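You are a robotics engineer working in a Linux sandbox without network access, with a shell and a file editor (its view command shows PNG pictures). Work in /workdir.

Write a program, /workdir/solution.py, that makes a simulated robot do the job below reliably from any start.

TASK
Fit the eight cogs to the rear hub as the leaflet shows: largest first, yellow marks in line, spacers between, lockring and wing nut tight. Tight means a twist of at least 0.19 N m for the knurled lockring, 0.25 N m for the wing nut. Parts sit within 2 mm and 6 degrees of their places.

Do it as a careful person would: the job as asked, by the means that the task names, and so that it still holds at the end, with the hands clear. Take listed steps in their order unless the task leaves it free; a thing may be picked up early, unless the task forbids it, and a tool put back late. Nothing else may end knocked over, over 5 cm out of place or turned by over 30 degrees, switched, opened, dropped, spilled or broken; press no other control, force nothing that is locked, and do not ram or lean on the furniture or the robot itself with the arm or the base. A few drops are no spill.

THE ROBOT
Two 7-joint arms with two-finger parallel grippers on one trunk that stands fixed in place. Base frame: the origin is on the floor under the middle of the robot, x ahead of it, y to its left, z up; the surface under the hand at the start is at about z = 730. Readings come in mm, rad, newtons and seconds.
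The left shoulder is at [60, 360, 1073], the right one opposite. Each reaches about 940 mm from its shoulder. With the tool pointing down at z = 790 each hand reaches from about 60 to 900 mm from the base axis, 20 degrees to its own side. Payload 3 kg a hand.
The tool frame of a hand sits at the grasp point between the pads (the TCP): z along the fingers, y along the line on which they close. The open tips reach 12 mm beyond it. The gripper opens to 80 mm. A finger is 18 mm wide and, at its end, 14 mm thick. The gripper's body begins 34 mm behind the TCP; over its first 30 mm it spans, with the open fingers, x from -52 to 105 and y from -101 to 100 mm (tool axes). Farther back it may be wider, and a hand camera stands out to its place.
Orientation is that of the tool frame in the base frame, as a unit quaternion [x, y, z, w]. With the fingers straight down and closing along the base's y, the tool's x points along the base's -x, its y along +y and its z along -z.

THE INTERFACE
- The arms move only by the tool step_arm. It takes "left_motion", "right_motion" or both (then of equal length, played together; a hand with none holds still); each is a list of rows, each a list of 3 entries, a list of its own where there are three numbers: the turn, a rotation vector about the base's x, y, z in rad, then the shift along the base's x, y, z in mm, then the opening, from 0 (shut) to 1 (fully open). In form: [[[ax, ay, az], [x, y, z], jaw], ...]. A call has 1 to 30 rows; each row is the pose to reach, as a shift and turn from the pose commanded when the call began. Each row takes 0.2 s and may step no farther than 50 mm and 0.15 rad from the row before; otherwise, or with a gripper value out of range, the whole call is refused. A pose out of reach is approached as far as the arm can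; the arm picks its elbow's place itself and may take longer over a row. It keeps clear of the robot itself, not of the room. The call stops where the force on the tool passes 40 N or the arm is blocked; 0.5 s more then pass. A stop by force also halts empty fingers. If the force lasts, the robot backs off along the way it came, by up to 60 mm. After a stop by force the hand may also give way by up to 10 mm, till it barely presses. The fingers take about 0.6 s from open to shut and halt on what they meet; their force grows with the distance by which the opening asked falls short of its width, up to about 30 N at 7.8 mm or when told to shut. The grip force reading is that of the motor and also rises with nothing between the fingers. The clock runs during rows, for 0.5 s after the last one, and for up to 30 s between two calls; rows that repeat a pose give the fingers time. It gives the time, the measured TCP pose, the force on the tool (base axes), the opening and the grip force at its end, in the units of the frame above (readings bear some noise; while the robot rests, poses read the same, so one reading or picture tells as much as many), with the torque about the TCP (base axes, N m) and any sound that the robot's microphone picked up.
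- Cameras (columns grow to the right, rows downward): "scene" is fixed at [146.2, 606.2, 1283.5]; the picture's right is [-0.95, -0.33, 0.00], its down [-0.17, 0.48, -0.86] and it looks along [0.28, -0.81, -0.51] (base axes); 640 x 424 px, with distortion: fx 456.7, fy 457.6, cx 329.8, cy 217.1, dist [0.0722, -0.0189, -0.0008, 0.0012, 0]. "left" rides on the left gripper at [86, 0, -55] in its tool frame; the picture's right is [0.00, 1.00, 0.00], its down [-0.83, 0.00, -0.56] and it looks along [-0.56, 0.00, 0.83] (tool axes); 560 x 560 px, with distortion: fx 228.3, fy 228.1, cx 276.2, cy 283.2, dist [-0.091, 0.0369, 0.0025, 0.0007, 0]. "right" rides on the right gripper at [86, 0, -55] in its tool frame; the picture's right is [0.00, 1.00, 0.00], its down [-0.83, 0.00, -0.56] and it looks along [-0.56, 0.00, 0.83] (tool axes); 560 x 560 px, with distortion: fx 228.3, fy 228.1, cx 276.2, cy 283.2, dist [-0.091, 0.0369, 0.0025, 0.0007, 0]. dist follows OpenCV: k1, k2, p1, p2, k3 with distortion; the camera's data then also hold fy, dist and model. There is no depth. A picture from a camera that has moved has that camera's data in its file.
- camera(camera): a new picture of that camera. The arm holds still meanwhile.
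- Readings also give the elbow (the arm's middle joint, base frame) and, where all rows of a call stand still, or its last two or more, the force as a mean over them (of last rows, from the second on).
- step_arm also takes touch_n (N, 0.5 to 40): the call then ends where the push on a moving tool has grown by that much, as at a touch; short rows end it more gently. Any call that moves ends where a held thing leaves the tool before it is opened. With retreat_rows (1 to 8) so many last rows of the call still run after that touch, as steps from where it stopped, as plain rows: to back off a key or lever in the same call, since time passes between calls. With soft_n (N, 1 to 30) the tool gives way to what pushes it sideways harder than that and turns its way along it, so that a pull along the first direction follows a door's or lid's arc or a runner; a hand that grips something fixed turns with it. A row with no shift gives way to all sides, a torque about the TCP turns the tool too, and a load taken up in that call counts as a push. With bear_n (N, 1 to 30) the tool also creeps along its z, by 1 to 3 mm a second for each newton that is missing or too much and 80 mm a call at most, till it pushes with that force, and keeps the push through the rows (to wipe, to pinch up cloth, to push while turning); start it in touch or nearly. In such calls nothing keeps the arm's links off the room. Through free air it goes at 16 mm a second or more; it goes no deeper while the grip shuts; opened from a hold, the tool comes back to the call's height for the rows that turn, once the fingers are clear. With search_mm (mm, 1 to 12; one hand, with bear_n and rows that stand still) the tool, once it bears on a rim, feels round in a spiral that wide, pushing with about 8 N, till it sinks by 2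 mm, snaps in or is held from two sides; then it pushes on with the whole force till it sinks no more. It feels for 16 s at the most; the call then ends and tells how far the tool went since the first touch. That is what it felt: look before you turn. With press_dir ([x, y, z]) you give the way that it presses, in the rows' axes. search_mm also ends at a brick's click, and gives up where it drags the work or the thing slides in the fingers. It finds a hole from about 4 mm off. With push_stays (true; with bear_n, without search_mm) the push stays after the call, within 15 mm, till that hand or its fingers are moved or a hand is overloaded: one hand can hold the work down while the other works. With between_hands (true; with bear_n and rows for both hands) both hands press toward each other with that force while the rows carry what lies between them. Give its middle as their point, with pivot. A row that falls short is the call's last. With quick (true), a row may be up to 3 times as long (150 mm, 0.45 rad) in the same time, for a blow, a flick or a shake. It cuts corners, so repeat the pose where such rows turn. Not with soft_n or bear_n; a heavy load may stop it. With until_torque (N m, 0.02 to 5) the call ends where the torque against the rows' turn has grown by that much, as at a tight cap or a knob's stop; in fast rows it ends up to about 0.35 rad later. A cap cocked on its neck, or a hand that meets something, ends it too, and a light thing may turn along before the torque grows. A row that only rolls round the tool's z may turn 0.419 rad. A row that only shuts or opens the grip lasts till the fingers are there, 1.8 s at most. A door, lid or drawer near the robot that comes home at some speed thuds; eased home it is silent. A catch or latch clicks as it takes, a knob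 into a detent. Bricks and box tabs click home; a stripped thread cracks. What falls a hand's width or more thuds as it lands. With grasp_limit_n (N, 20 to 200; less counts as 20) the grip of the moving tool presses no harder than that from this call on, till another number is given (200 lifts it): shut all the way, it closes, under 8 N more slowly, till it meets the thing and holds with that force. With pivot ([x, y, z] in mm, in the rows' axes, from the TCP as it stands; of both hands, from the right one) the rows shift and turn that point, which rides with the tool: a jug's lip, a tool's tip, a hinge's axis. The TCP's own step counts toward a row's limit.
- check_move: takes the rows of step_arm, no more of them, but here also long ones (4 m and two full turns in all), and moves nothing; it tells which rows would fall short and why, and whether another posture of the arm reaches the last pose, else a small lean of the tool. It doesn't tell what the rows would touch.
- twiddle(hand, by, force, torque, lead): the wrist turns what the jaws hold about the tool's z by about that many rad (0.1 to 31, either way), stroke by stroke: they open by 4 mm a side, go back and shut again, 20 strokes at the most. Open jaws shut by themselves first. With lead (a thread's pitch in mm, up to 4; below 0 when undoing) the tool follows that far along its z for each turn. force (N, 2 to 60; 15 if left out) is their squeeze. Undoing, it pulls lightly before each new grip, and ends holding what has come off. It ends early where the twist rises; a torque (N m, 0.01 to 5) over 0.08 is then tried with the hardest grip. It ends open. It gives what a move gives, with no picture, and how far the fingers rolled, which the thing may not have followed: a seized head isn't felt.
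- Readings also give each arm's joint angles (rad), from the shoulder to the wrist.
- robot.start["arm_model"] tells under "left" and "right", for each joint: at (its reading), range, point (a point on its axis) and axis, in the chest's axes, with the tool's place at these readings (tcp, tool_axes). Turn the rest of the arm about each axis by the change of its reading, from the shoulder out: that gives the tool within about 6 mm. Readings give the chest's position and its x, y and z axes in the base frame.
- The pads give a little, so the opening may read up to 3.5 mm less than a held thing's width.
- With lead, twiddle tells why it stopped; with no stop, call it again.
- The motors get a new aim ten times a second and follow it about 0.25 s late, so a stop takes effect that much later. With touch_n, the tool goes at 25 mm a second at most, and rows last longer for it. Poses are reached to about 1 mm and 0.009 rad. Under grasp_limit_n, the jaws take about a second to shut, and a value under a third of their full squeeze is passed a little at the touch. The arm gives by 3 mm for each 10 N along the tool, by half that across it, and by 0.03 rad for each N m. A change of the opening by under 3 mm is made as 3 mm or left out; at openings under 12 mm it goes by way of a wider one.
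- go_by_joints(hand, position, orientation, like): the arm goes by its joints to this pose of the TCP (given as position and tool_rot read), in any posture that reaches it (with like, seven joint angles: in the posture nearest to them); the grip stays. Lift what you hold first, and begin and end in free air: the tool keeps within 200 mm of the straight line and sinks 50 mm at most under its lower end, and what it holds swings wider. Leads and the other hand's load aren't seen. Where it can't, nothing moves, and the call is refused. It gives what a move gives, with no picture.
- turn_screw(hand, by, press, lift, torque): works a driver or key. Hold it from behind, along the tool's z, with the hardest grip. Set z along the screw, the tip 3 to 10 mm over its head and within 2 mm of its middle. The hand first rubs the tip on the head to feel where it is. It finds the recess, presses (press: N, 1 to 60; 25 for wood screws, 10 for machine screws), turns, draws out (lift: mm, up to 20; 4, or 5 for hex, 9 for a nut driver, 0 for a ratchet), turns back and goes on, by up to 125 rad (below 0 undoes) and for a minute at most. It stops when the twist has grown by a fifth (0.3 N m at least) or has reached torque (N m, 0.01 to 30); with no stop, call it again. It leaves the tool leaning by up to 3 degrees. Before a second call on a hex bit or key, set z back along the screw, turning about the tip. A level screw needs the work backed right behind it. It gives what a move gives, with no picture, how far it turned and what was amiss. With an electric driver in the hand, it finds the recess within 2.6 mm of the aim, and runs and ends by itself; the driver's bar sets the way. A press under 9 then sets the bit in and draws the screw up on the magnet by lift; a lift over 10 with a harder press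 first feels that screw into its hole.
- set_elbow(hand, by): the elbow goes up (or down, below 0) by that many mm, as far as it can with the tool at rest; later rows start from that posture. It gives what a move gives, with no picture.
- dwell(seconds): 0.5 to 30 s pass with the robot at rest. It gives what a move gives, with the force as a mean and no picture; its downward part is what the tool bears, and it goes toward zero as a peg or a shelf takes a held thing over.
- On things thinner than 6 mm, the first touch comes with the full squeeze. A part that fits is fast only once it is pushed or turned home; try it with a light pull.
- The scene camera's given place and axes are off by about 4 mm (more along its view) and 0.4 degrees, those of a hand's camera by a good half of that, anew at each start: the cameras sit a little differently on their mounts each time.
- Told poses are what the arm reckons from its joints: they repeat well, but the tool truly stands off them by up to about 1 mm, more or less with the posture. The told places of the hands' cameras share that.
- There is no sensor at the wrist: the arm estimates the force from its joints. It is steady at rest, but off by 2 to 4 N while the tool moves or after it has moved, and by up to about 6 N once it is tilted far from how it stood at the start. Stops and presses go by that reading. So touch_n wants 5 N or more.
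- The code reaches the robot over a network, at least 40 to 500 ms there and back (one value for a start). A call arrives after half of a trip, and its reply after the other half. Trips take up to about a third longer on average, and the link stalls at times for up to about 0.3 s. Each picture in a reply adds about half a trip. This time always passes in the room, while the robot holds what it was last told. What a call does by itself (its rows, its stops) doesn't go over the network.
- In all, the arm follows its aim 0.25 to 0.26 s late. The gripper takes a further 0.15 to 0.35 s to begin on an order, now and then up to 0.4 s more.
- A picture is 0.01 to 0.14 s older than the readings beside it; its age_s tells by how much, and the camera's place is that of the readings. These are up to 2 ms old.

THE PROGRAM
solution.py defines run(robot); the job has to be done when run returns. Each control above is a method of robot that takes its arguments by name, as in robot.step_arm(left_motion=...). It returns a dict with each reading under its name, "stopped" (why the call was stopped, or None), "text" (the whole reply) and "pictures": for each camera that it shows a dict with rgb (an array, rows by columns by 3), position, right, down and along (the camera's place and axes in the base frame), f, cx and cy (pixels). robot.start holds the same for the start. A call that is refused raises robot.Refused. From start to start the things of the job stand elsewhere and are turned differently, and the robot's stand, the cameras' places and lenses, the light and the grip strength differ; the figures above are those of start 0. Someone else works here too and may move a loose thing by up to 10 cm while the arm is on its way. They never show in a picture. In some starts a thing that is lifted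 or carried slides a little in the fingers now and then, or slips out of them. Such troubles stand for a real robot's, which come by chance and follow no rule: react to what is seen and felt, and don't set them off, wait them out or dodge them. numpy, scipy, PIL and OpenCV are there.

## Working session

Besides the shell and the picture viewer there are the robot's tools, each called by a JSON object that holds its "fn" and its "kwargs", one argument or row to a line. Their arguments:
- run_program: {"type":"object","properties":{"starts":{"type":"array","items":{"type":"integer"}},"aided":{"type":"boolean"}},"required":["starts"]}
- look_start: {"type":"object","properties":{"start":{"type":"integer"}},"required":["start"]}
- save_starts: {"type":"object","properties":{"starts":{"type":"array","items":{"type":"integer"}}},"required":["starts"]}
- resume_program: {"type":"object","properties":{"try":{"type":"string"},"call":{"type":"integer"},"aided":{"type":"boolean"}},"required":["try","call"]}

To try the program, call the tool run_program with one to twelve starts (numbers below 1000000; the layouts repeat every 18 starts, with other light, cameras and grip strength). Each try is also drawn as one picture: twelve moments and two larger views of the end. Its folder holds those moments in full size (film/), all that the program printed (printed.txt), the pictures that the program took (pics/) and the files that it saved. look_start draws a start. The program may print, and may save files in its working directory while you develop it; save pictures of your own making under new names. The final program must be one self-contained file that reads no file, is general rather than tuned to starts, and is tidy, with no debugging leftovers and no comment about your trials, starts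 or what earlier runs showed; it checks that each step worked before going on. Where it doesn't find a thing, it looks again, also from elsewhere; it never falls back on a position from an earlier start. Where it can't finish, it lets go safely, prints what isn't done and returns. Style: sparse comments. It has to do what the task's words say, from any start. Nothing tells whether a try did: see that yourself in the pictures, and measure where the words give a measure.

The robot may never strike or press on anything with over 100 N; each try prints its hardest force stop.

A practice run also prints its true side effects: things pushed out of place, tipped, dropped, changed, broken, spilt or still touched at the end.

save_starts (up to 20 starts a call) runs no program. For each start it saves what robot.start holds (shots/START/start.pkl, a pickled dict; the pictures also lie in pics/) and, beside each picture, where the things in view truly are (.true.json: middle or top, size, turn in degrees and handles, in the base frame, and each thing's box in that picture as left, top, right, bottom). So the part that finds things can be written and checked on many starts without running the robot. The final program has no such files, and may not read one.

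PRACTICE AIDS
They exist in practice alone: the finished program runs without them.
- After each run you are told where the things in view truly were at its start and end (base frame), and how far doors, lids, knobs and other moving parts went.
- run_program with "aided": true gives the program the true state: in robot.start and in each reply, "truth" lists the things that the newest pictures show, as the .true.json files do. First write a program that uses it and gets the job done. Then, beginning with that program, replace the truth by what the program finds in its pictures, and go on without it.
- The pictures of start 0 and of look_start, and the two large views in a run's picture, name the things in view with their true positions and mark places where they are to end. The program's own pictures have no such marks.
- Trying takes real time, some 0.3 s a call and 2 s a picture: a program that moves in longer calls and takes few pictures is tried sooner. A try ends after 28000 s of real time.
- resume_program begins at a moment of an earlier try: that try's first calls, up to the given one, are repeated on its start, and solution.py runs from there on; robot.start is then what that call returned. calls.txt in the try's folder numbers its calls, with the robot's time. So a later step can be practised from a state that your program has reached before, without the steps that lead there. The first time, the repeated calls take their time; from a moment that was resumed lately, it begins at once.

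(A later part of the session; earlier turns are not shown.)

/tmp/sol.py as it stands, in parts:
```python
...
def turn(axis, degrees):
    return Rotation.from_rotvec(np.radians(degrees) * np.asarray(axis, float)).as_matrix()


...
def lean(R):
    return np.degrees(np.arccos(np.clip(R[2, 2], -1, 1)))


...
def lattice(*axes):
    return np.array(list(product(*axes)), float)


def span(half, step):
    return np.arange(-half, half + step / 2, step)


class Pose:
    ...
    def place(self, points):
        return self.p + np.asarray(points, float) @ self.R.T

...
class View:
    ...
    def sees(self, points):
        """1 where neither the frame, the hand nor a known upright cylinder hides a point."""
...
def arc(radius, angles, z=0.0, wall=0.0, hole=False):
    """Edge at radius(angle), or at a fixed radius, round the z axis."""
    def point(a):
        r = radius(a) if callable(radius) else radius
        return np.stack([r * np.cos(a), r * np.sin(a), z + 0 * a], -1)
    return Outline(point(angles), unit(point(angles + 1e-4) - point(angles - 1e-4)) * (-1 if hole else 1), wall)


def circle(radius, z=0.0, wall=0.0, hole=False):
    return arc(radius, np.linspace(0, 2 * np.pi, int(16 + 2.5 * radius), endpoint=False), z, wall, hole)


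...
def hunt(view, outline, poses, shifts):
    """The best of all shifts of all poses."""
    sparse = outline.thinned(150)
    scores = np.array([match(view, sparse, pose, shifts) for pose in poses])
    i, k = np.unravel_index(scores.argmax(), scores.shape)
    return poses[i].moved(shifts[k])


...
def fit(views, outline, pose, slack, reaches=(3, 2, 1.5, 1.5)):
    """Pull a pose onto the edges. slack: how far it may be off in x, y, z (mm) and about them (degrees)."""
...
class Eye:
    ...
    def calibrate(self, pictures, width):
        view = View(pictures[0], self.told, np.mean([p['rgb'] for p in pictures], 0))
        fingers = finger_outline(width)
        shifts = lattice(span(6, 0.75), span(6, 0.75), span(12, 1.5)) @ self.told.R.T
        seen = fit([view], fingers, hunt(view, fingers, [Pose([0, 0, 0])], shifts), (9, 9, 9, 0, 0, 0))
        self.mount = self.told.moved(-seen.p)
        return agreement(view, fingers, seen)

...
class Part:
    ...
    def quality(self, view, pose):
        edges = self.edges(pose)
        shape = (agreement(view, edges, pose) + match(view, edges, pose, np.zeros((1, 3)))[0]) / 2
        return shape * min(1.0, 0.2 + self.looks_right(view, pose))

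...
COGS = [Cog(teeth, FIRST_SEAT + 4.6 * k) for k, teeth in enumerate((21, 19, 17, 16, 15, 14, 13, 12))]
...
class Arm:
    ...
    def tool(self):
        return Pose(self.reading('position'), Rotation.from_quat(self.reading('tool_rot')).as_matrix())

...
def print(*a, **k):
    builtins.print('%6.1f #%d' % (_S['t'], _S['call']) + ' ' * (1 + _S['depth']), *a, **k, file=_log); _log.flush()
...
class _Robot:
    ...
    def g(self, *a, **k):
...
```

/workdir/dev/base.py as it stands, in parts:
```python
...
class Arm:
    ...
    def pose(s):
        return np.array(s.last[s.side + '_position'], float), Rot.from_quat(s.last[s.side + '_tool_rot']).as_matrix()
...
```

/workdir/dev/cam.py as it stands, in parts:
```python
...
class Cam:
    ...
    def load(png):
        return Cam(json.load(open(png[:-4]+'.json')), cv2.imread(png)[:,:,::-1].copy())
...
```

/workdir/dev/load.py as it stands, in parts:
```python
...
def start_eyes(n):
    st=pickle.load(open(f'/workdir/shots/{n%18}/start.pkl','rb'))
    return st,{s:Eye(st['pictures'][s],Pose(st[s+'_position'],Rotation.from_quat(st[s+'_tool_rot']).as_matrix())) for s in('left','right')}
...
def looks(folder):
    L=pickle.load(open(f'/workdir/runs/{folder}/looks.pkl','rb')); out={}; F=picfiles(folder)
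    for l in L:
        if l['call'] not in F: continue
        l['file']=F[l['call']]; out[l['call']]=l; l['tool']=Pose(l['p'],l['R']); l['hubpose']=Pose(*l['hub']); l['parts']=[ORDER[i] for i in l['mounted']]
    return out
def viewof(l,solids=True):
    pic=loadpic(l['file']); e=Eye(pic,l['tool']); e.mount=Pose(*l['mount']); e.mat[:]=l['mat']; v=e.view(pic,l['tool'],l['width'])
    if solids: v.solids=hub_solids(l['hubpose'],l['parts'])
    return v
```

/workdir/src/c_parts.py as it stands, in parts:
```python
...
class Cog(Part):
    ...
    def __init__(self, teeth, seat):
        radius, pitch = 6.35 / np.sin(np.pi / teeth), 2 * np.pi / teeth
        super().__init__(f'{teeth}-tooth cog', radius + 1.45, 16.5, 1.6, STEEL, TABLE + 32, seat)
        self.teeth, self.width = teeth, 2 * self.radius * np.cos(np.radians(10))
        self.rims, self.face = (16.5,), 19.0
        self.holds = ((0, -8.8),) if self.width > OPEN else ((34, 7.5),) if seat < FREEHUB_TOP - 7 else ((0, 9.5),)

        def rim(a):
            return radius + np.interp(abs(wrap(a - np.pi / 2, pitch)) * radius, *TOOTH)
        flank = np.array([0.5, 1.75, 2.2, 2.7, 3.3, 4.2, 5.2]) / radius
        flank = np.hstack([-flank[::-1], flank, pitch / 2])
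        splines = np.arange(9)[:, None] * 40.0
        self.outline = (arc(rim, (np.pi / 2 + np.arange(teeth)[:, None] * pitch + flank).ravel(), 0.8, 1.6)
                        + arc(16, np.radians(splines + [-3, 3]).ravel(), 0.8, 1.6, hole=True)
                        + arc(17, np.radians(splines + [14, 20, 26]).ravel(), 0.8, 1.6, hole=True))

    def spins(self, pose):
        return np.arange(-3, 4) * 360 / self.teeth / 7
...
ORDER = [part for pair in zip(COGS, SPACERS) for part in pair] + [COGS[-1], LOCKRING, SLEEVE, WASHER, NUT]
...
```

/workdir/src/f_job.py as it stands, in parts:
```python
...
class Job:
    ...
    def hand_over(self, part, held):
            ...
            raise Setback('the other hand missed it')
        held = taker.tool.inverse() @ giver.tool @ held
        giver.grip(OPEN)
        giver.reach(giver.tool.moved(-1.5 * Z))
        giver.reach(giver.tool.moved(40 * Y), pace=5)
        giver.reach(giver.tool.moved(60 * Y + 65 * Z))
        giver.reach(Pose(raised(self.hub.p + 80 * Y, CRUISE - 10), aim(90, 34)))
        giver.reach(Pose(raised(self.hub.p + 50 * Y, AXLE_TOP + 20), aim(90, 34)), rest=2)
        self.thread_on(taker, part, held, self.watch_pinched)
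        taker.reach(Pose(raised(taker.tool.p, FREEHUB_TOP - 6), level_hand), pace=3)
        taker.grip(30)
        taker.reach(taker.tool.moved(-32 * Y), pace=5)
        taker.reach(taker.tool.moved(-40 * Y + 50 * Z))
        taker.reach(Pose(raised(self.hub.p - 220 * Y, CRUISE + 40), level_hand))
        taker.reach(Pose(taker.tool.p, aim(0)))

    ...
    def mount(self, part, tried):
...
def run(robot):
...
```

View /tmp/a.png

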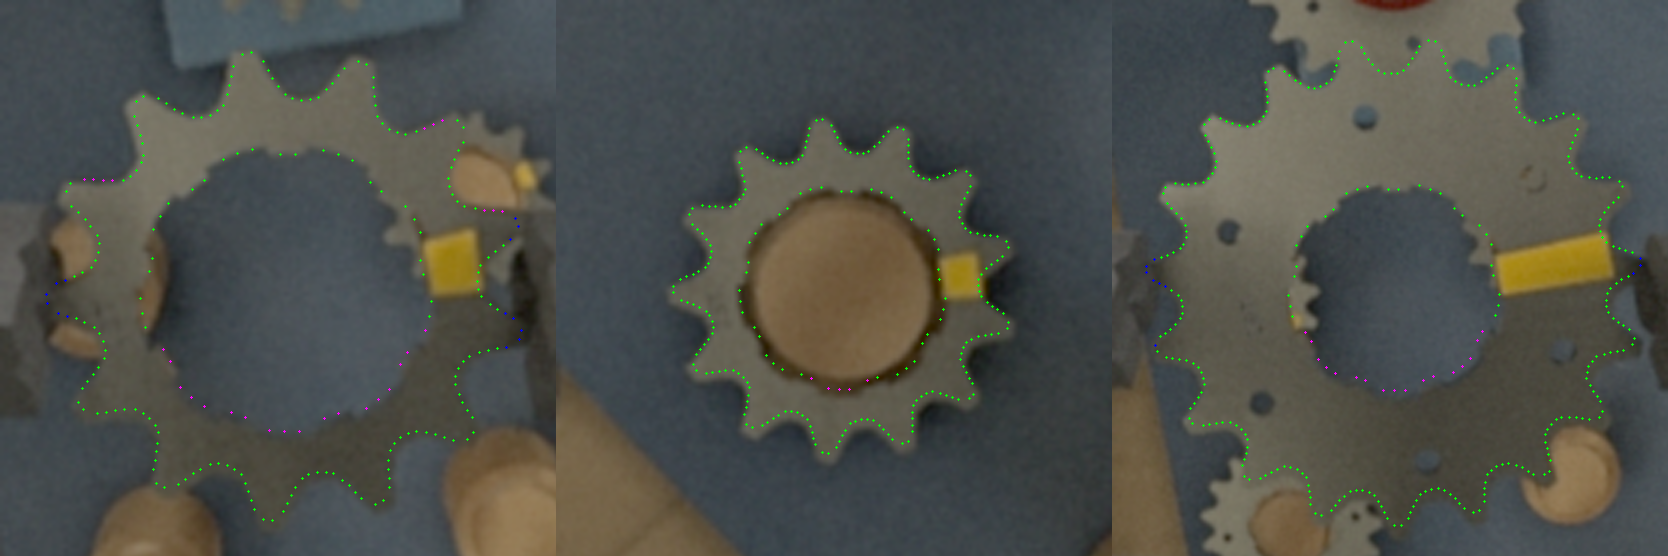

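```bash
cd /workdir; cat > /tmp/t.py <<'E'
exec(open('dev/load.py').read())
D=[]
for n in range(18):
    st,eyes=start_eyes(n)
    for s,e in eyes.items():
        q=e.calibrate([st['pictures'][s]],st[s+'_width']); D.append(np.r_[(e.mount.p-e.told.p)@e.told.R,q])
D=np.array(D); print('cam axes mean',D.mean(0),'sd',D.std(0),'median',np.median(D,0))
NAMES = {21: 'twenty-one', 19: 'nineteen', 17: 'seventeen', 16: 'sixteen', 15: 'fifteen', 14: 'fourteen', 13: 'thirteen', 12: 'twelve'}
for run in('026_start0','026_start9','022_start9','022_start6'):
  L=looks(run); R={}
  for c,l in L.items():
    v=None
    for part in COGS:
      for t in l['truth'] or []:
        if NAMES[part.teeth] in t['name'] and t['centre'][2]==762 and l['by'][-1] in('approach','look_down'):
          v=v or viewof(l); g=Pose(t['centre'],turn(Z,t['yaw']-90)); d=np.linalg.norm(g.p-v.pose.p)
          if d>290 or v.sees(g.place(circle(30).points)).mean()<.9: continue
          f=fit([v],part.outline,fit([v],part.outline,g,(2,2,.01,0,0,3)),(6,6,8,0,0,3))
          if part.quality(v,f)>.55: R.setdefault((l['side'][0],int(d//50*50)),[]).append(d-np.linalg.norm(f.p-v.pose.p))
  print(run,{k:(len(x),round(float(np.median(x)),1)) for k,x in sorted(R.items())})
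E
python3 /tmp/t.py; grep -h calibrate runs/02[3-6]*/log.txt | awk '{$1=$2=$3="";print}' | tr -d '[]' | awk '{n++; x+=$2;y+=$3;z+=$4} END{print n,x/n,y/n,z/n}'
```

```text
cam axes mean [ 0.31  0.17 -0.89  0.76] sd [1.44 1.47 2.19 0.06] median [-0.01  0.4  -0.76  0.77]
026_start0 {('l', 100): (3, 3.3), ('l', 150): (14, 5.2), ('l', 200): (2, 7.4), ('l', 250): (5, 11.5), ('r', 150): (2, 5.8)}
026_start9 {('l', 100): (3, 2.8), ('l', 150): (17, 4.3), ('l', 250): (7, 8.3), ('r', 150): (2, 6.0)}
022_start9 {('l', 100): (2, 2.4), ('l', 150): (6, 4.4), ('l', 250): (5, 8.1)}
022_start6 {('l', 150): (7, 4.9), ('l', 200): (3, 7.4), ('l', 250): (5, 10.6)}
38 0.368421 0.931579 -0.528947
```

```bash
cd /workdir; ls dev; python3 - <<'E'
p='src/c_parts.py'; s=open(p).read()
s=s.replace("""                        + arc(17, np.radians(splines + [14, 20, 26]).ravel(), 0.8, 1.6, hole=True))
""","""                        + arc(17, np.radians(splines + [14, 20, 26]).ravel(), 0.8, 1.6, hole=True))
        self.outline.points[:, :2] *= 1.025  # bright steel looks a little larger than it is
""")
open(p,'w').write(s)
E
cat > /tmp/t2.py <<'E'
exec(open('dev/load.py').read())
NAMES = {21: 'twenty-one', 19: 'nineteen', 17: 'seventeen', 16: 'sixteen', 15: 'fifteen', 14: 'fourteen', 13: 'thirteen', 12: 'twelve'}
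for run in('026_start0','026_start9'):
  L=looks(run); cnt={}
  for c,l in L.items():
    if l['by'][-1] not in('line_up','watch_pinched'): continue
    part=ORDER[l['part']]
    if not part.teeth: continue
    T=[t for t in l['truth'] if NAMES[part.teeth] in t['name'] and t['centre'][2]>880]
    cnt[part]=cnt.get(part,0)+1
    if not T or cnt[part] not in (2,3) or cnt[part]==3 and part.teeth<21: continue
    t=T[0]; tp=np.array(t['centre']); v=viewof(l,False); tool=l['tool']
    g=Pose(tp,turn(Z,t['yaw']-90)); spin=3
    st=fit([v],part.outline,g,(2,2,.05,0,0,spin)); 
    sw=[Pose(g.p,turn(tool.R[:,1],a)@g.R) for a in span(24,4)]
    sl=hunt(v,part.outline,sw,lattice(span(6,1.5),[0],span(6,1.5))@tool.R.T); sl=fit([v],part.outline,sl,(2,2,2,3,3,spin))
    print(run[-1],c,part.name[:3],'steady %.2f'%part.quality(v,st),(st.p-tp).round(1),'slid %.2f'%part.quality(v,sl),(sl.p-tp).round(1),'%.1f'%lean(sl.R))
E
python3 /tmp/t2.py | sed 's/  */ /g'
```

```text
base.py
build.sh
bundle.py
cam.py
exp1.py
exp2.py
exp3.py
exp4.py
fit.py
foot.pkl
kin.py
lg
load.py
mont.py
p.py
pnp.py
pr
sm
0 29 21- steady 0.81 [-0.2 -0.7 0. ] slid 0.85 [-0.2 -0.1 0.3] 0.2
0 42 21- steady 0.82 [0.2 0.2 0. ] slid 0.83 [0.2 0.2 0.3] 0.6
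0 95 19- steady 0.66 [ 0.5 -0.1 -0. ] slid 0.66 [ 0.5 -0.1 -0. ] 0.1
0 142 17- steady 0.56 [ 0.6 -0.2 -0. ] slid 0.57 [ 0.6 -0. -0. ] 0.6
0 188 16- steady 0.60 [0.9 0.4 0. ] slid 0.63 [ 0.8 0.3 -0.1] 1.5
0 234 15- steady 0.63 [ 0.1 0.3 -0. ] slid 0.66 [ 0.1 0.5 -0.2] 0.7
0 280 14- steady 0.63 [ 0.2 -0.2 -0. ] slid 0.65 [ 0.1 -0.1 -0.2] 0.7
0 327 13- steady 0.70 [0.9 0.2 0. ] slid 0.70 [0.9 0.1 0.2] 0.5
0 576 12- steady 0.69 [0.4 0.1 0. ] slid 0.71 [-0.1 0.6 0.6] 0.4
9 31 21- steady 0.85 [-0.2 -0.6 -0. ] slid 0.89 [-0.1 -1.1 -0.2] 0.3
9 44 21- steady 0.78 [ 0.9 1. -0. ] slid 0.82 [ 0.9 1.1 -0.8] 0.3
9 96 19- steady 0.65 [-0. -0.4 -0. ] slid 0.71 [-0. -0.1 -0.7] 0.1
9 143 17- steady 0.53 [-0.2 -0.1 -0. ] slid 0.61 [ 0.2 0.3 -1. ] 0.3
9 189 16- steady 0.57 [-0.3 -0.2 -0. ] slid 0.62 [-0.4 0.2 -0.8] 0.1
9 234 15- steady 0.56 [-0.1 -0.8 -0. ] slid 0.60 [-0.1 -0.6 -0.4] 0.6
9 280 14- steady 0.55 [-0.5 -0.2 -0. ] slid 0.58 [-0.5 0. -0.5] 0.6
9 327 13- steady 0.66 [0.2 0. 0. ] slid 0.68 [ 0.2 -0.1 0.4] 0.1
9 544 12- steady 0.65 [ 0.5 -0.2 0. ] slid 0.68 [ 0.4 -0.2 0.2] 0.6
```

```bash
cd /workdir; dev/lg 026_start9 613 665 150 | grep -E 'pin|Grip|in_hand|spot_hub|FEEL|deep|grasp_limit_n: 200' | sed -E 's/ F \[.*FEEL/ FEEL/; s/, STOP.*//' | cut -c1-140; dev/lg 026_start9 694 722 150 | grep -vE 'spot_hub|take_stock' | sed -E 's/ F \[.*q7/ q7/' | cut -c1-140
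```

```text
1270.2 #616 pin sleeve 0.66 P(317.7 -200.4 748.0 y0.0 l0.0) true [([318.0, -201.0, 748.0], 1.0, 0)]
1270.2 #616 < approach Grip(right 318.0 -201.2 758.0 y-75.0 t20.0 ((20, 10.0), 0))
1277.0 #619 . r 3 317.2 -201.4 758.4 y-75.1 t19.9 w 17.2 g 18.5 F [0.4, -1.8, -0.8] Tz 0.18 q7 0.3 {grasp_limit_n: 200} [stops so far: 2, th
1283.8 #624 < in_hand P(479.5 -129.3 938.1 y-14.8 l0.1) q 0.55 true [([480.0, -134.0, 933.0], -13.0, 1)]
1283.8 #624 < spot_hub True P(476.7 -65.2 870.5 y178.1 l0.0) agree 0.50
1286.6 #626 < in_hand P(476.5 -64.0 934.2 y-15.3 l0.2) q 0.52 true [([477.0, -70.0, 927.0], -14.0, 1)]
1286.6 #626 < spot_hub True P(476.8 -65.2 870.4 y178.1 l0.0) agree 0.51
1301.9 #629 . r 3 476.9 -66.2 895.4 y-90.7 t18.8 w 17.2 g 18.2 FEEL [-0.1, 5.6, -31.3], stops so far: 2, the hardes
1301.9 #629 < deep_enough False P(477.4 -59.7 890.4 y-16.2 l3.1)
1307.0 #633 < in_hand P(476.7 -135.4 934.3 y-15.1 l0.3) q 0.49 true [([477.0, -141.0, 928.0], -14.0, 1)]
1307.0 #633 < spot_hub True P(476.7 -65.4 870.5 y177.9 l0.0) agree 0.47
1309.8 #635 < in_hand P(476.7 -65.5 932.7 y-15.1 l0.3) q 0.45 true [([477.0, -71.0, 926.0], -14.0, 1)]
1309.8 #635 < spot_hub True P(477.0 -65.4 870.5 y177.9 l0.0) agree 0.48
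1321.9 #638 . r 3 477.5 -66.4 894.6 y-89.4 t17.8 w 17.2 g 18.7 FEEL [-0.9, 4.9, -31.7], stops so far: 2, the hardest 
1321.9 #638 < deep_enough False P(477.5 -60.0 889.5 y-14.5 l2.3)
1327.1 #642 < in_hand P(477.4 -135.5 933.6 y-15.0 l0.2) q 0.46 true [([478.0, -141.0, 927.0], -14.0, 2)]
1327.1 #642 < spot_hub True P(476.7 -65.2 870.5 y178.1 l0.0) agree 0.52
1329.8 #644 < in_hand P(476.5 -65.2 933.5 y-15.1 l0.1) q 0.48 true [([477.0, -71.0, 927.0], -14.0, 2)]
1329.8 #644 < spot_hub True P(477.1 -65.1 870.4 y178.1 l0.0) agree 0.49
1342.2 #647 . r 3 477.4 -66.5 895.0 y-90.2 t20.2 w 17.2 g 18.5 FEEL [-0.2, 4.8, -30.9], stops so far: 2, the hardest 
1342.2 #647 < deep_enough False P(477.6 -59.9 890.1 y-15.5 l2.0)
1347.2 #651 < in_hand P(477.1 -134.3 933.5 y-15.0 l0.0) q 0.51 true [([478.0, -140.0, 927.0], -14.0, 3)]
1347.2 #651 < spot_hub True P(476.8 -65.2 870.5 y177.9 l0.0) agree 0.47
1350.0 #653 < in_hand P(476.5 -65.7 932.9 y-15.1 l0.0) q 0.47 true [([477.0, -71.0, 927.0], -14.0, 3)]
1350.0 #653 < spot_hub True P(477.0 -65.3 870.6 y177.9 l0.0) agree 0.45
1362.4 #656 . r 3 477.2 -66.2 894.3 y-89.6 t18.6 w 17.2 g 18.5 FEEL [-0.1, 6.0, -31.5], stops so far: 2, the hardest
1362.4 #656 < deep_enough False P(477.2 -59.9 889.3 y-14.6 l1.4)
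1367.7 #660 < in_hand P(476.1 -140.0 928.9 y-15.1 l0.1) q 0.58 true [([477.0, -141.0, 928.0], -14.0, 4)]
1367.7 #660 < spot_hub False P(477.0 -65.3 870.6 y177.9 l0.0) agree 0.39
1367.7 #660 < spot_hub False P(477.0 -65.3 870.6 y177.9 l0.0) agree 0.47
1367.7 #660 < spot_hub True P(477.4 -65.4 870.5 y177.7 l0.0) agree 0.38
1370.7 #662 < in_hand P(477.5 -64.3 933.5 y-14.9 l0.1) q 0.55 true [([479.0, -65.0, 932.0], -14.0, 4)]
1370.7 #662 < spot_hub False P(477.4 -65.4 870.5 y177.7 l0.0) agree 0.41
1370.7 #662 < spot_hub True P(477.4 -65.4 870.3 y177.8 l0.0) agree 0.38
1388.0 #665 . r 3 477.3 -66.5 894.4 y-89.9 t20.0 w 17.2 g 18.9 FEEL [-0.2, 0.0, 0.0], stops so far: 2, the hardest a
1388.0 #665 < deep_enough True P(477.2 -64.4 884.8 y-14.9 l0.1)
1435.0 #694 CHECK washer 0.71 dz 0.6 []
1435.0 #694 < check [0.71,P(476.8 -65.4 892.1 y177.6 l0.0)]
1435.0 #694 ========= wing nut
1437.1 #695 . r 1 478.2 -191.3 930.3 y-89.9 t33.9 w 35.4 g 0.0 q7 1.0 [stops so far: 2, the hardest at 40 N]
1439.1 #696 . r 5 324.2 -332.0 949.9 y-86.5 t21.5 w 35.4 g 0.0 q7 1.1 [stops so far: 2, the hardest at 40 N]
1441.1 #697 . r 6 325.1 -331.3 796.5 y-85.8 t20.8 w 35.4 g 0.1 q7 0.7 [stops so far: 2, the hardest at 40 N]
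1441.1 #698 pin wing nut 0.79 P(326.0 -328.9 745.0 y-88.9 l0.0) true []
1441.1 #698 < approach Grip(right 326.0 -329.7 756.0 y-89.2 t19.9 ((20, 11.0), 0))
1444.2 #699 . r 9 325.6 -329.8 756.5 y-89.1 t20.0 w 35.4 g 0.0 q7 0.3 {touch_n: 8} [stops so far: 2, the hardest at 40 N]
1446.7 #700 . r 3 325.7 -329.8 756.4 y-89.1 t19.9 w 0.0 g 9.2 q7 0.3 {grasp_limit_n: 20} [stops so far: 2, the hardest at 
1448.1 #701 . r 3 325.7 -329.8 756.4 y-89.1 t19.9 w 0.0 g 9.5 q7 0.3 {grasp_limit_n: 200} [stops so far: 2, the hardest at 
1449.9 #702 . r 3 325.7 -329.8 756.4 y-89.1 t19.9 w 35.0 g 0.1 q7 0.3 [stops so far: 2, the hardest at 40 N]
1449.9 #702 ! take the fingers closed to 35 mm
1449.9 #702 ! mount the fingers closed to 35 mm
1449.9 #702 wing nut: the fingers closed to 35 mm
1451.3 #703 . l 3 476.3 225.5 980.0 y89.2 t33.8 w 80.0 g 0.1 q7 1.1 [stops so far: 2, the hardest at 40 N]
1453.1 #704 . r 3 325.7 -329.8 756.4 y-89.1 t19.9 w 47.1 g 0.0 q7 0.3 [stops so far: 2, the hardest at 40 N]
1456.5 #705 . r 13 325.9 -329.6 950.3 y-90.8 t21.1 w 47.1 g 0.1 q7 1.2 [stops so far: 2, the hardest at 40 N]
1458.3 #706 . r 2 326.3 -330.6 950.0 y-91.0 t34.3 w 35.0 g 0.1 q7 1.0 [stops so far: 2, the hardest at 40 N]
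1460.3 #707 . r 6 325.9 -330.7 796.9 y-88.9 t33.9 w 35.0 g 0.0 q7 0.3 [stops so far: 2, the hardest at 40 N]
1460.3 #708 pin wing nut 0.00 P(325.4 -326.1 745.0 y-88.9 l0.0) true []
1460.3 #708 > search [wing nut]
1462.3 #709 . r 3 325.7 -330.8 930.3 y-91.6 t33.8 w 35.0 g 0.1 q7 0.9 [stops so far: 2, the hardest at 40 N]
1465.5 #710 . r 12 399.1 -352.2 949.7 y0.4 t34.3 w 35.0 g 0.0 q7 -0.0 [stops so far: 2, the hardest at 40 N]
1467.1 #711 . r 4 398.4 -353.1 869.8 y0.1 t33.9 w 35.0 g 0.1 q7 0.0 [stops so far: 2, the hardest at 40 N]
1467.1 #712 < search None
1469.0 #713 . r 2 398.9 -353.1 929.8 y0.1 t33.7 w 35.0 g 0.0 q7 0.0 [stops so far: 2, the hardest at 40 N]
1472.0 #714 . r 11 379.1 -364.9 950.1 y75.6 t0.2 w 35.0 g 0.0 q7 -1.3 [stops so far: 2, the hardest at 40 N]
1474.0 #715 . r 6 379.4 -364.3 796.9 y74.9 t0.2 w 35.0 g 0.0 q7 -1.3 [stops so far: 2, the hardest at 40 N]
1474.0 #716 pin wing nut 0.74 P(379.4 -362.5 745.0 y75.9 l0.0) true []
1474.0 #716 < approach Grip(right 379.4 -362.5 753.5 y75.9 t0.0 ((0, 8.5), 0))
1477.1 #717 . r 9 379.7 -362.7 753.4 y75.9 t0.4 w 35.0 g 0.0 q7 -1.3 {touch_n: 8} [stops so far: 2, the hardest at 40 N]
1479.2 #718 . r 3 379.6 -362.7 753.6 y75.9 t0.3 w 19.2 g 17.7 q7 -1.3 {grasp_limit_n: 20} [stops so far: 2, the hardest a
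1480.6 #719 . r 3 379.6 -362.7 753.6 y75.9 t0.3 w 19.2 g 17.7 q7 -1.3 {grasp_limit_n: 200} [stops so far: 2, the hardest 
1482.2 #720 . r 4 379.9 -362.7 769.4 y75.9 t0.2 w 19.2 g 18.0 q7 -1.3 [stops so far: 2, the hardest at 40 N]
1483.8 #721 . r 4 379.7 -362.7 939.8 y75.8 t0.2 w 19.2 g 18.2 q7 -1.3 [stops so far: 2, the hardest at 40 N]
1487.0 #722 . r 12 547.1 -65.0 938.0 y0.5 t0.4 w 19.2 g 17.9 q7 0.6 [stops so far: 2, the hardest at 40 N]
```

```bash
cd /workdir && wc -l src/* && cat src/a_head.py src/b_vision.py
```

```text
   78 src/a_head.py
  264 src/b_vision.py
  342 src/c_parts.py
  157 src/d_arm.py
   83 src/e_plan.py
  407 src/f_job.py
  108 src/z_log.py
 1439 total
"""Fit eight cogs, their spacers, the lockring, sleeve, washer and wing nut to a rear hub."""
from functools import cached_property, lru_cache
from itertools import product

import cv2
import numpy as np
from scipy.optimize import linear_sum_assignment
from scipy.spatial.transform import Rotation

X, Y, Z = np.eye(3)
UPRIGHT = np.eye(3)
DOWN = np.diag([-1.0, 1.0, -1.0])


def turn(axis, degrees):
    return Rotation.from_rotvec(np.radians(degrees) * np.asarray(axis, float)).as_matrix()


def rotvec(R):
    return Rotation.from_matrix(R).as_rotvec()


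def aim(yaw, tilt=0.0, roll=0.0):
    """Tool axes: fingers down, with the wrist leaning by tilt toward yaw."""
    return turn(Z, yaw) @ turn(Y, tilt) @ DOWN @ turn(Z, roll)


def unit(v):
    return v / (np.linalg.norm(v, axis=-1, keepdims=True) + 1e-12)


def wrap(degrees, period=360.0):
    return (degrees + period / 2) % period - period / 2


def heading(v):
    return np.degrees(np.arctan2(v[1], v[0]))


def lean(R):
    return np.degrees(np.arccos(np.clip(R[2, 2], -1, 1)))


def apart(a, b):
    return float(np.hypot(a[0] - b[0], a[1] - b[1]))


def raised(p, z):
    return np.array([p[0], p[1], z], float)


def lattice(*axes):
    return np.array(list(product(*axes)), float)


def span(half, step):
    return np.arange(-half, half + step / 2, step)


class Pose:
    def __init__(self, p, R=UPRIGHT):
        self.p, self.R = np.array(p, float), R

    def __matmul__(self, other):
        return Pose(self.p + self.R @ other.p, self.R @ other.R)

    def inverse(self):
        return Pose(-self.p @ self.R, self.R.T)

    def place(self, points):
        return self.p + np.asarray(points, float) @ self.R.T

    def moved(self, shift):
        return Pose(self.p + shift, self.R)

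    @property
    def yaw(self):
        return heading(self.R[:, 0])


# ---------------------------------------------------------------- pictures

BLUE, STEEL, WOOD, YELLOW, RED, BRASS = range(6)
# log(red / blue) and greenness of each colour, less those of the mat
TINTS = np.array([(0, 0.05), (0.47, 0.08), (1.05, 0.2), (2.2, 2.0), (1.3, -1.1), (1.45, 0.9)], np.float32)


class View:
    """A picture with the pose of its camera."""

    def __init__(self, picture, pose, rgb=None):
        self.picture, self.pose = picture, pose
        self.rgb = picture['rgb'] if rgb is None else rgb
        self.free = np.ones(self.rgb.shape[:2], np.float32)
        self.solids = []
        self.mat = np.zeros(2)

    def project(self, points):
        lens = self.picture
        k1, k2, p1, p2, k3 = lens['dist']
        q = ((points - self.pose.p) @ self.pose.R).astype(np.float32)
        depth = np.maximum(q[..., 2], 1.0)
        x, y = np.clip(q[..., 0] / depth, -3, 3), np.clip(q[..., 1] / depth, -3, 3)
        r2 = x * x + y * y
        gain = 1 + r2 * (k1 + r2 * (k2 + r2 * k3))
        u = lens['f'] * (x * gain + 2 * p1 * x * y + p2 * (r2 + 2 * x * x)) + lens['cx'] - 0.5
        v = lens['fy'] * (y * gain + p1 * (r2 + 2 * y * y) + 2 * p2 * x * y) + lens['cy'] - 0.5
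        return np.stack([u, v], -1).astype(np.float32)

    @cached_property
    def tone(self):
        return cv2.GaussianBlur(np.sqrt(self.rgb.astype(np.float32) * 255), (0, 0), 0.7)

    @cached_property
    def grain(self):
        return edge_field(self.tone)

    def sees(self, points):
        """1 where neither the frame, the hand nor a known upright cylinder hides a point."""
        seen = sample(self.free, self.project(points)[None])[0] > 0.99
        ray = self.pose.p - points
        level = ray[:, :2]
        for centre, radius, low, high in self.solids:
            first, last = (np.clip((z - points[:, 2]) / ray[:, 2], 0, 1) for z in (low, high))
            offset = centre[:2] - points[:, :2]
            t = np.clip((offset * level).sum(1) / ((level * level).sum(1) + 1e-9), first, last)
            gap = np.linalg.norm(offset - t[:, None] * level, axis=1)
            seen &= (gap > radius - 0.3) | (points[:, 2] > high - 0.3)
        return seen.astype(np.float32)

    def blank(self, shape, hole=None):
        """Leave out what lies behind a convex shape, but for a hole through it."""
        cover = np.ones_like(self.free)
        for points, value in ((shape, 0), (hole, 1)):
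            if points is not None:
                cv2.fillConvexPoly(cover, cv2.convexHull(np.round(self.project(points)).astype(np.int32)), value)
        self.free *= cover

    def tints(self, points):
        return tint(sample(self.tone, self.project(points)[None]))[0]

    def shows(self, colour, points):
        """For each point, whether it has that colour."""
        return colour_of(self.tints(points) - self.mat) == colour

    def share(self, colour, points):
        seen = self.sees(points)
        return float(self.shows(colour, points) @ seen / max(seen.sum(), 0.25 * len(seen)))


def tint(tone):
    red, green, blue = np.moveaxis(np.log(tone * tone / 255 + 3), -1, 0)
    return np.stack([red - blue, 3 * (green - (red + blue) / 2)], -1)


def colour_of(tints):
    return np.argmin([((tints - known) ** 2).sum(-1) for known in TINTS], 0)


def sample(image, uv, how=cv2.INTER_LINEAR):
    uv = np.asarray(uv, np.float32)
    return cv2.remap(image, uv[..., 0], uv[..., 1], how, borderMode=cv2.BORDER_CONSTANT)


def edge_field(tone, floor=4.0):
    """Edge direction as a doubled angle, near length 1 on any clear edge."""
    gx, gy = cv2.Sobel(tone, -1, 1, 0, scale=0.125), cv2.Sobel(tone, -1, 0, 1, scale=0.125)
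    xx, yy, xy = (cv2.GaussianBlur(np.einsum('ijk,ijk->ij', a, b), (0, 0), 0.8)
                  for a, b in ((gx, gx), (gy, gy), (gx, gy)))
    return np.dstack([xx - yy, 2 * xy]) / (xx + yy + floor ** 2)[..., None]


class Outline:
    """Edges of a model: points, tangents (material on the left), the wall under each, and round shafts."""

    def __init__(self, points, tangents, wall=0.0, shafts=()):
        self.points, self.tangents, self.shafts = points, tangents, tuple(shafts)
        self.wall = np.zeros(len(points)) + wall

    def __add__(self, other):
        return Outline(np.vstack([self.points, other.points]), np.vstack([self.tangents, other.tangents]),
                       np.hstack([self.wall, other.wall]), self.shafts + other.shafts)

    def thinned(self, count):
        step = 1 + len(self.points) // count
        return Outline(self.points[::step], self.tangents[::step], self.wall[::step], self.shafts)

    def lifted(self, by):
        return Outline(self.points + by * Z, self.tangents, self.wall,
                       [(radius, low + by, high + by) for radius, low, high in self.shafts])

    def at(self, pose, view):
        whole, eye = self, pose.inverse().place(view.pose.p)
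        for (radius, low, high), side in product(self.shafts, (-1, 1)):
            graze = np.degrees(np.arccos(min(radius / np.hypot(eye[0], eye[1]), 1)))
            foot = turn(Z, heading(eye) + side * graze)[:, 0] * radius
            whole += line(foot + low * Z, foot + high * Z, int(high - low) // 2 + 2)
        return Outline(pose.place(whole.points), whole.tangents @ pose.R.T, whole.wall)


def join(outlines):
    return sum(outlines[1:], outlines[0])


def shaft(radius, low, high):
    return Outline(np.zeros((0, 3)), np.zeros((0, 3)), shafts=[(radius, low, high)])


def arc(radius, angles, z=0.0, wall=0.0, hole=False):
    """Edge at radius(angle), or at a fixed radius, round the z axis."""
    def point(a):
        r = radius(a) if callable(radius) else radius
        return np.stack([r * np.cos(a), r * np.sin(a), z + 0 * a], -1)
    return Outline(point(angles), unit(point(angles + 1e-4) - point(angles - 1e-4)) * (-1 if hole else 1), wall)


def circle(radius, z=0.0, wall=0.0, hole=False):
    return arc(radius, np.linspace(0, 2 * np.pi, int(16 + 2.5 * radius), endpoint=False), z, wall, hole)


def line(a, b, count, wall=0.0):
    a, b = np.array(a, float), np.array(b, float)
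    return Outline(np.linspace(a, b, count), np.tile(unit(b - a), (count, 1)), wall)


def trace(view, outline, up):
    """Where an outline lies in a picture: pixels, normals and how far each can be trusted."""
    uv = view.project(outline.points)
    along = unit(view.project(outline.points + 0.3 * outline.tangents) - uv)
    sight = view.pose.p - outline.points
    facing = np.maximum((np.cross(outline.tangents, up) * sight).sum(1), 0)
    wall = facing * outline.wall * view.picture['f'] / (sight * sight).sum(1)
    trust = 1 / (1 + (wall / 0.5) ** 2) + 0.4 * np.clip((wall - 3) / 2, 0, 1)
    return uv, np.stack([along[:, 1], -along[:, 0]], 1), trust * view.sees(outline.points)


def doubled(normal):
    return np.stack([normal[:, 0] ** 2 - normal[:, 1] ** 2, 2 * normal[:, 0] * normal[:, 1]], 1)


def match(view, outline, pose, shifts):
    """For each shift of the pose, how much of the outline lies near edges of the right direction."""
    placed = outline.at(pose, view)
    _, normal, trust = trace(view, placed, pose.R[:, 2])
    found = sample(view.grain, view.project(placed.points + shifts[:, None]))
    return np.einsum('snk,nk->s', found, doubled(normal) * trust[:, None]) / max(trust.sum(), 0.2 * len(trust))


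def hunt(view, outline, poses, shifts):
    """The best of all shifts of all poses."""
    sparse = outline.thinned(150)
    scores = np.array([match(view, sparse, pose, shifts) for pose in poses])
    i, k = np.unravel_index(scores.argmax(), scores.shape)
    return poses[i].moved(shifts[k])


def nearest_edges(view, uv, normal, reach):
    steps = span(reach + 1, 0.25)
    across = np.stack([-normal[:, 1], normal[:, 0]], 1)
    profile = sum(sample(view.tone, (uv + k * across)[:, None] + steps[:, None] * normal[:, None], cv2.INTER_CUBIC)
                  for k in (-0.7, 0, 0.7)) / 3
    slope = np.linalg.norm(profile[:, 4:] - profile[:, :-4], axis=2)
    before, here, after = slope[:, :-2], slope[:, 1:-1], slope[:, 2:]
    steps = steps[3:-3]
    peaks = np.where((here >= before) & (here > after), here, 0)
    best = np.arange(len(uv)), np.argmax(peaks * np.exp(-0.5 * (steps / reach) ** 2), 1)
    bend = np.minimum(before[best] - 2 * here[best] + after[best], -1e-6)
    return steps[best[1]] + 0.25 * np.clip(0.5 * (before[best] - after[best]) / bend, -1, 1), peaks[best]


def agreement(view, outline, pose):
    """The share of the outline that lies right on edges of the picture."""
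    uv, normal, trust = trace(view, outline.at(pose, view), pose.R[:, 2])
    gap, _ = nearest_edges(view, uv, normal, 1.5)
    along = np.clip(1.5 * (sample(view.grain, uv[None])[0] * doubled(normal)).sum(1), 0, 1)
    return float(trust @ (along * np.exp(-(gap / 0.8) ** 2)) / max(trust.sum(), 0.2 * len(trust)))


def fit(views, outline, pose, slack, reaches=(3, 2, 1.5, 1.5)):
    """Pull a pose onto the edges. slack: how far it may be off in x, y, z (mm) and about them (degrees)."""
    slack = np.array(slack, float) + 1e-4
    gone = np.zeros(6)
    for reach in reaches:
        slopes, gaps, weights = [], [], []
        for view in views:
            placed = outline.at(pose, view)
            moves = list(np.eye(3)) + [np.radians(np.cross(axis, placed.points - pose.p)) for axis in np.eye(3)]
            uv, normal, trust = trace(view, placed, pose.R[:, 2])
            gap, strength = nearest_edges(view, uv, normal, reach)
            slopes.append(np.stack([((view.project(placed.points + 0.2 * move) - uv) * normal).sum(1) / 0.2
                                    for move in moves], 1))
            gaps.append(gap)
            weights.append(trust * np.minimum(strength / 10, 1) ** 2)
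        slopes, gaps, weights = np.vstack(slopes), np.hstack(gaps), np.hstack(weights)
        step = np.zeros(6)
        for power in (1, 1, 2, 2, 2):
            weighed = slopes.T * (weights / (1 + ((gaps - slopes @ step) / (0.3 * reach)) ** 2) ** power)
            step = np.linalg.solve(weighed @ slopes + np.diag(slack ** -2), weighed @ gaps - gone / slack ** 2)
        gone += step
        pose = Pose(pose.p + step[:3], Rotation.from_rotvec(np.radians(step[3:])).as_matrix() @ pose.R)
    return pose


def finger_outline(width):
    edges = []
    for side in (-1, 1):
        def at(x, y, z):
            return x, side * (width / 2 + y), z
        edges += [line(at(8.75, 9.4, -4), at(8.75, 9.4, 9), 24), line(at(8.75, 14.6, -4), at(8.75, 14.6, 9), 12),
                  line(at(8.75, 10.2, 10), at(8.75, 13.8, 10), 10), line(at(8.75, 17, -7), at(8.75, 26, -20.2), 12),
                  line(at(7, 8.5, -5.5), at(-7, 8.5, -5.5), 24)]
    return join(edges)


class Eye:
    """A hand camera, set right on its mount by the look of the hand's own fingers."""

    def __init__(self, picture, tool):
        axes = np.array([picture['right'], picture['down'], picture['along']], float).T
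        self.told = self.mount = tool.inverse() @ Pose(picture['position'], Rotation.from_matrix(axes).as_matrix())
        self.mat = np.zeros(2)

    def calibrate(self, pictures, width):
        view = View(pictures[0], self.told, np.mean([p['rgb'] for p in pictures], 0))
        fingers = finger_outline(width)
        shifts = lattice(span(6, 0.75), span(6, 0.75), span(12, 1.5)) @ self.told.R.T
        seen = fit([view], fingers, hunt(view, fingers, [Pose([0, 0, 0])], shifts), (9, 9, 9, 0, 0, 0))
        self.mount = self.told.moved(-seen.p)
        return agreement(view, fingers, seen)

    def view(self, picture, tool, width):
        view = View(picture, tool @ self.mount)
        view.mat = self.mat
        view.free[:4] = view.free[-4:] = view.free[:, :4] = view.free[:, -4:] = 0
        shapes = [lattice((-25, 25), span(100, 25), (-36, -60))]
        for side in (-1, 1):
            tip, neck, knee = (lattice((-9.5, 9.5), side * (width / 2 + np.array(y)), z) for y, z in
                               (((-0.5, 15.5), (-6.5, 11)), ((8, 17), (-5,)), ((14, 28), (-21, -36))))
            shapes += [tip, np.vstack([neck, knee])]
        for shape in shapes:
            view.blank(tool.place(shape))
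        return view
```

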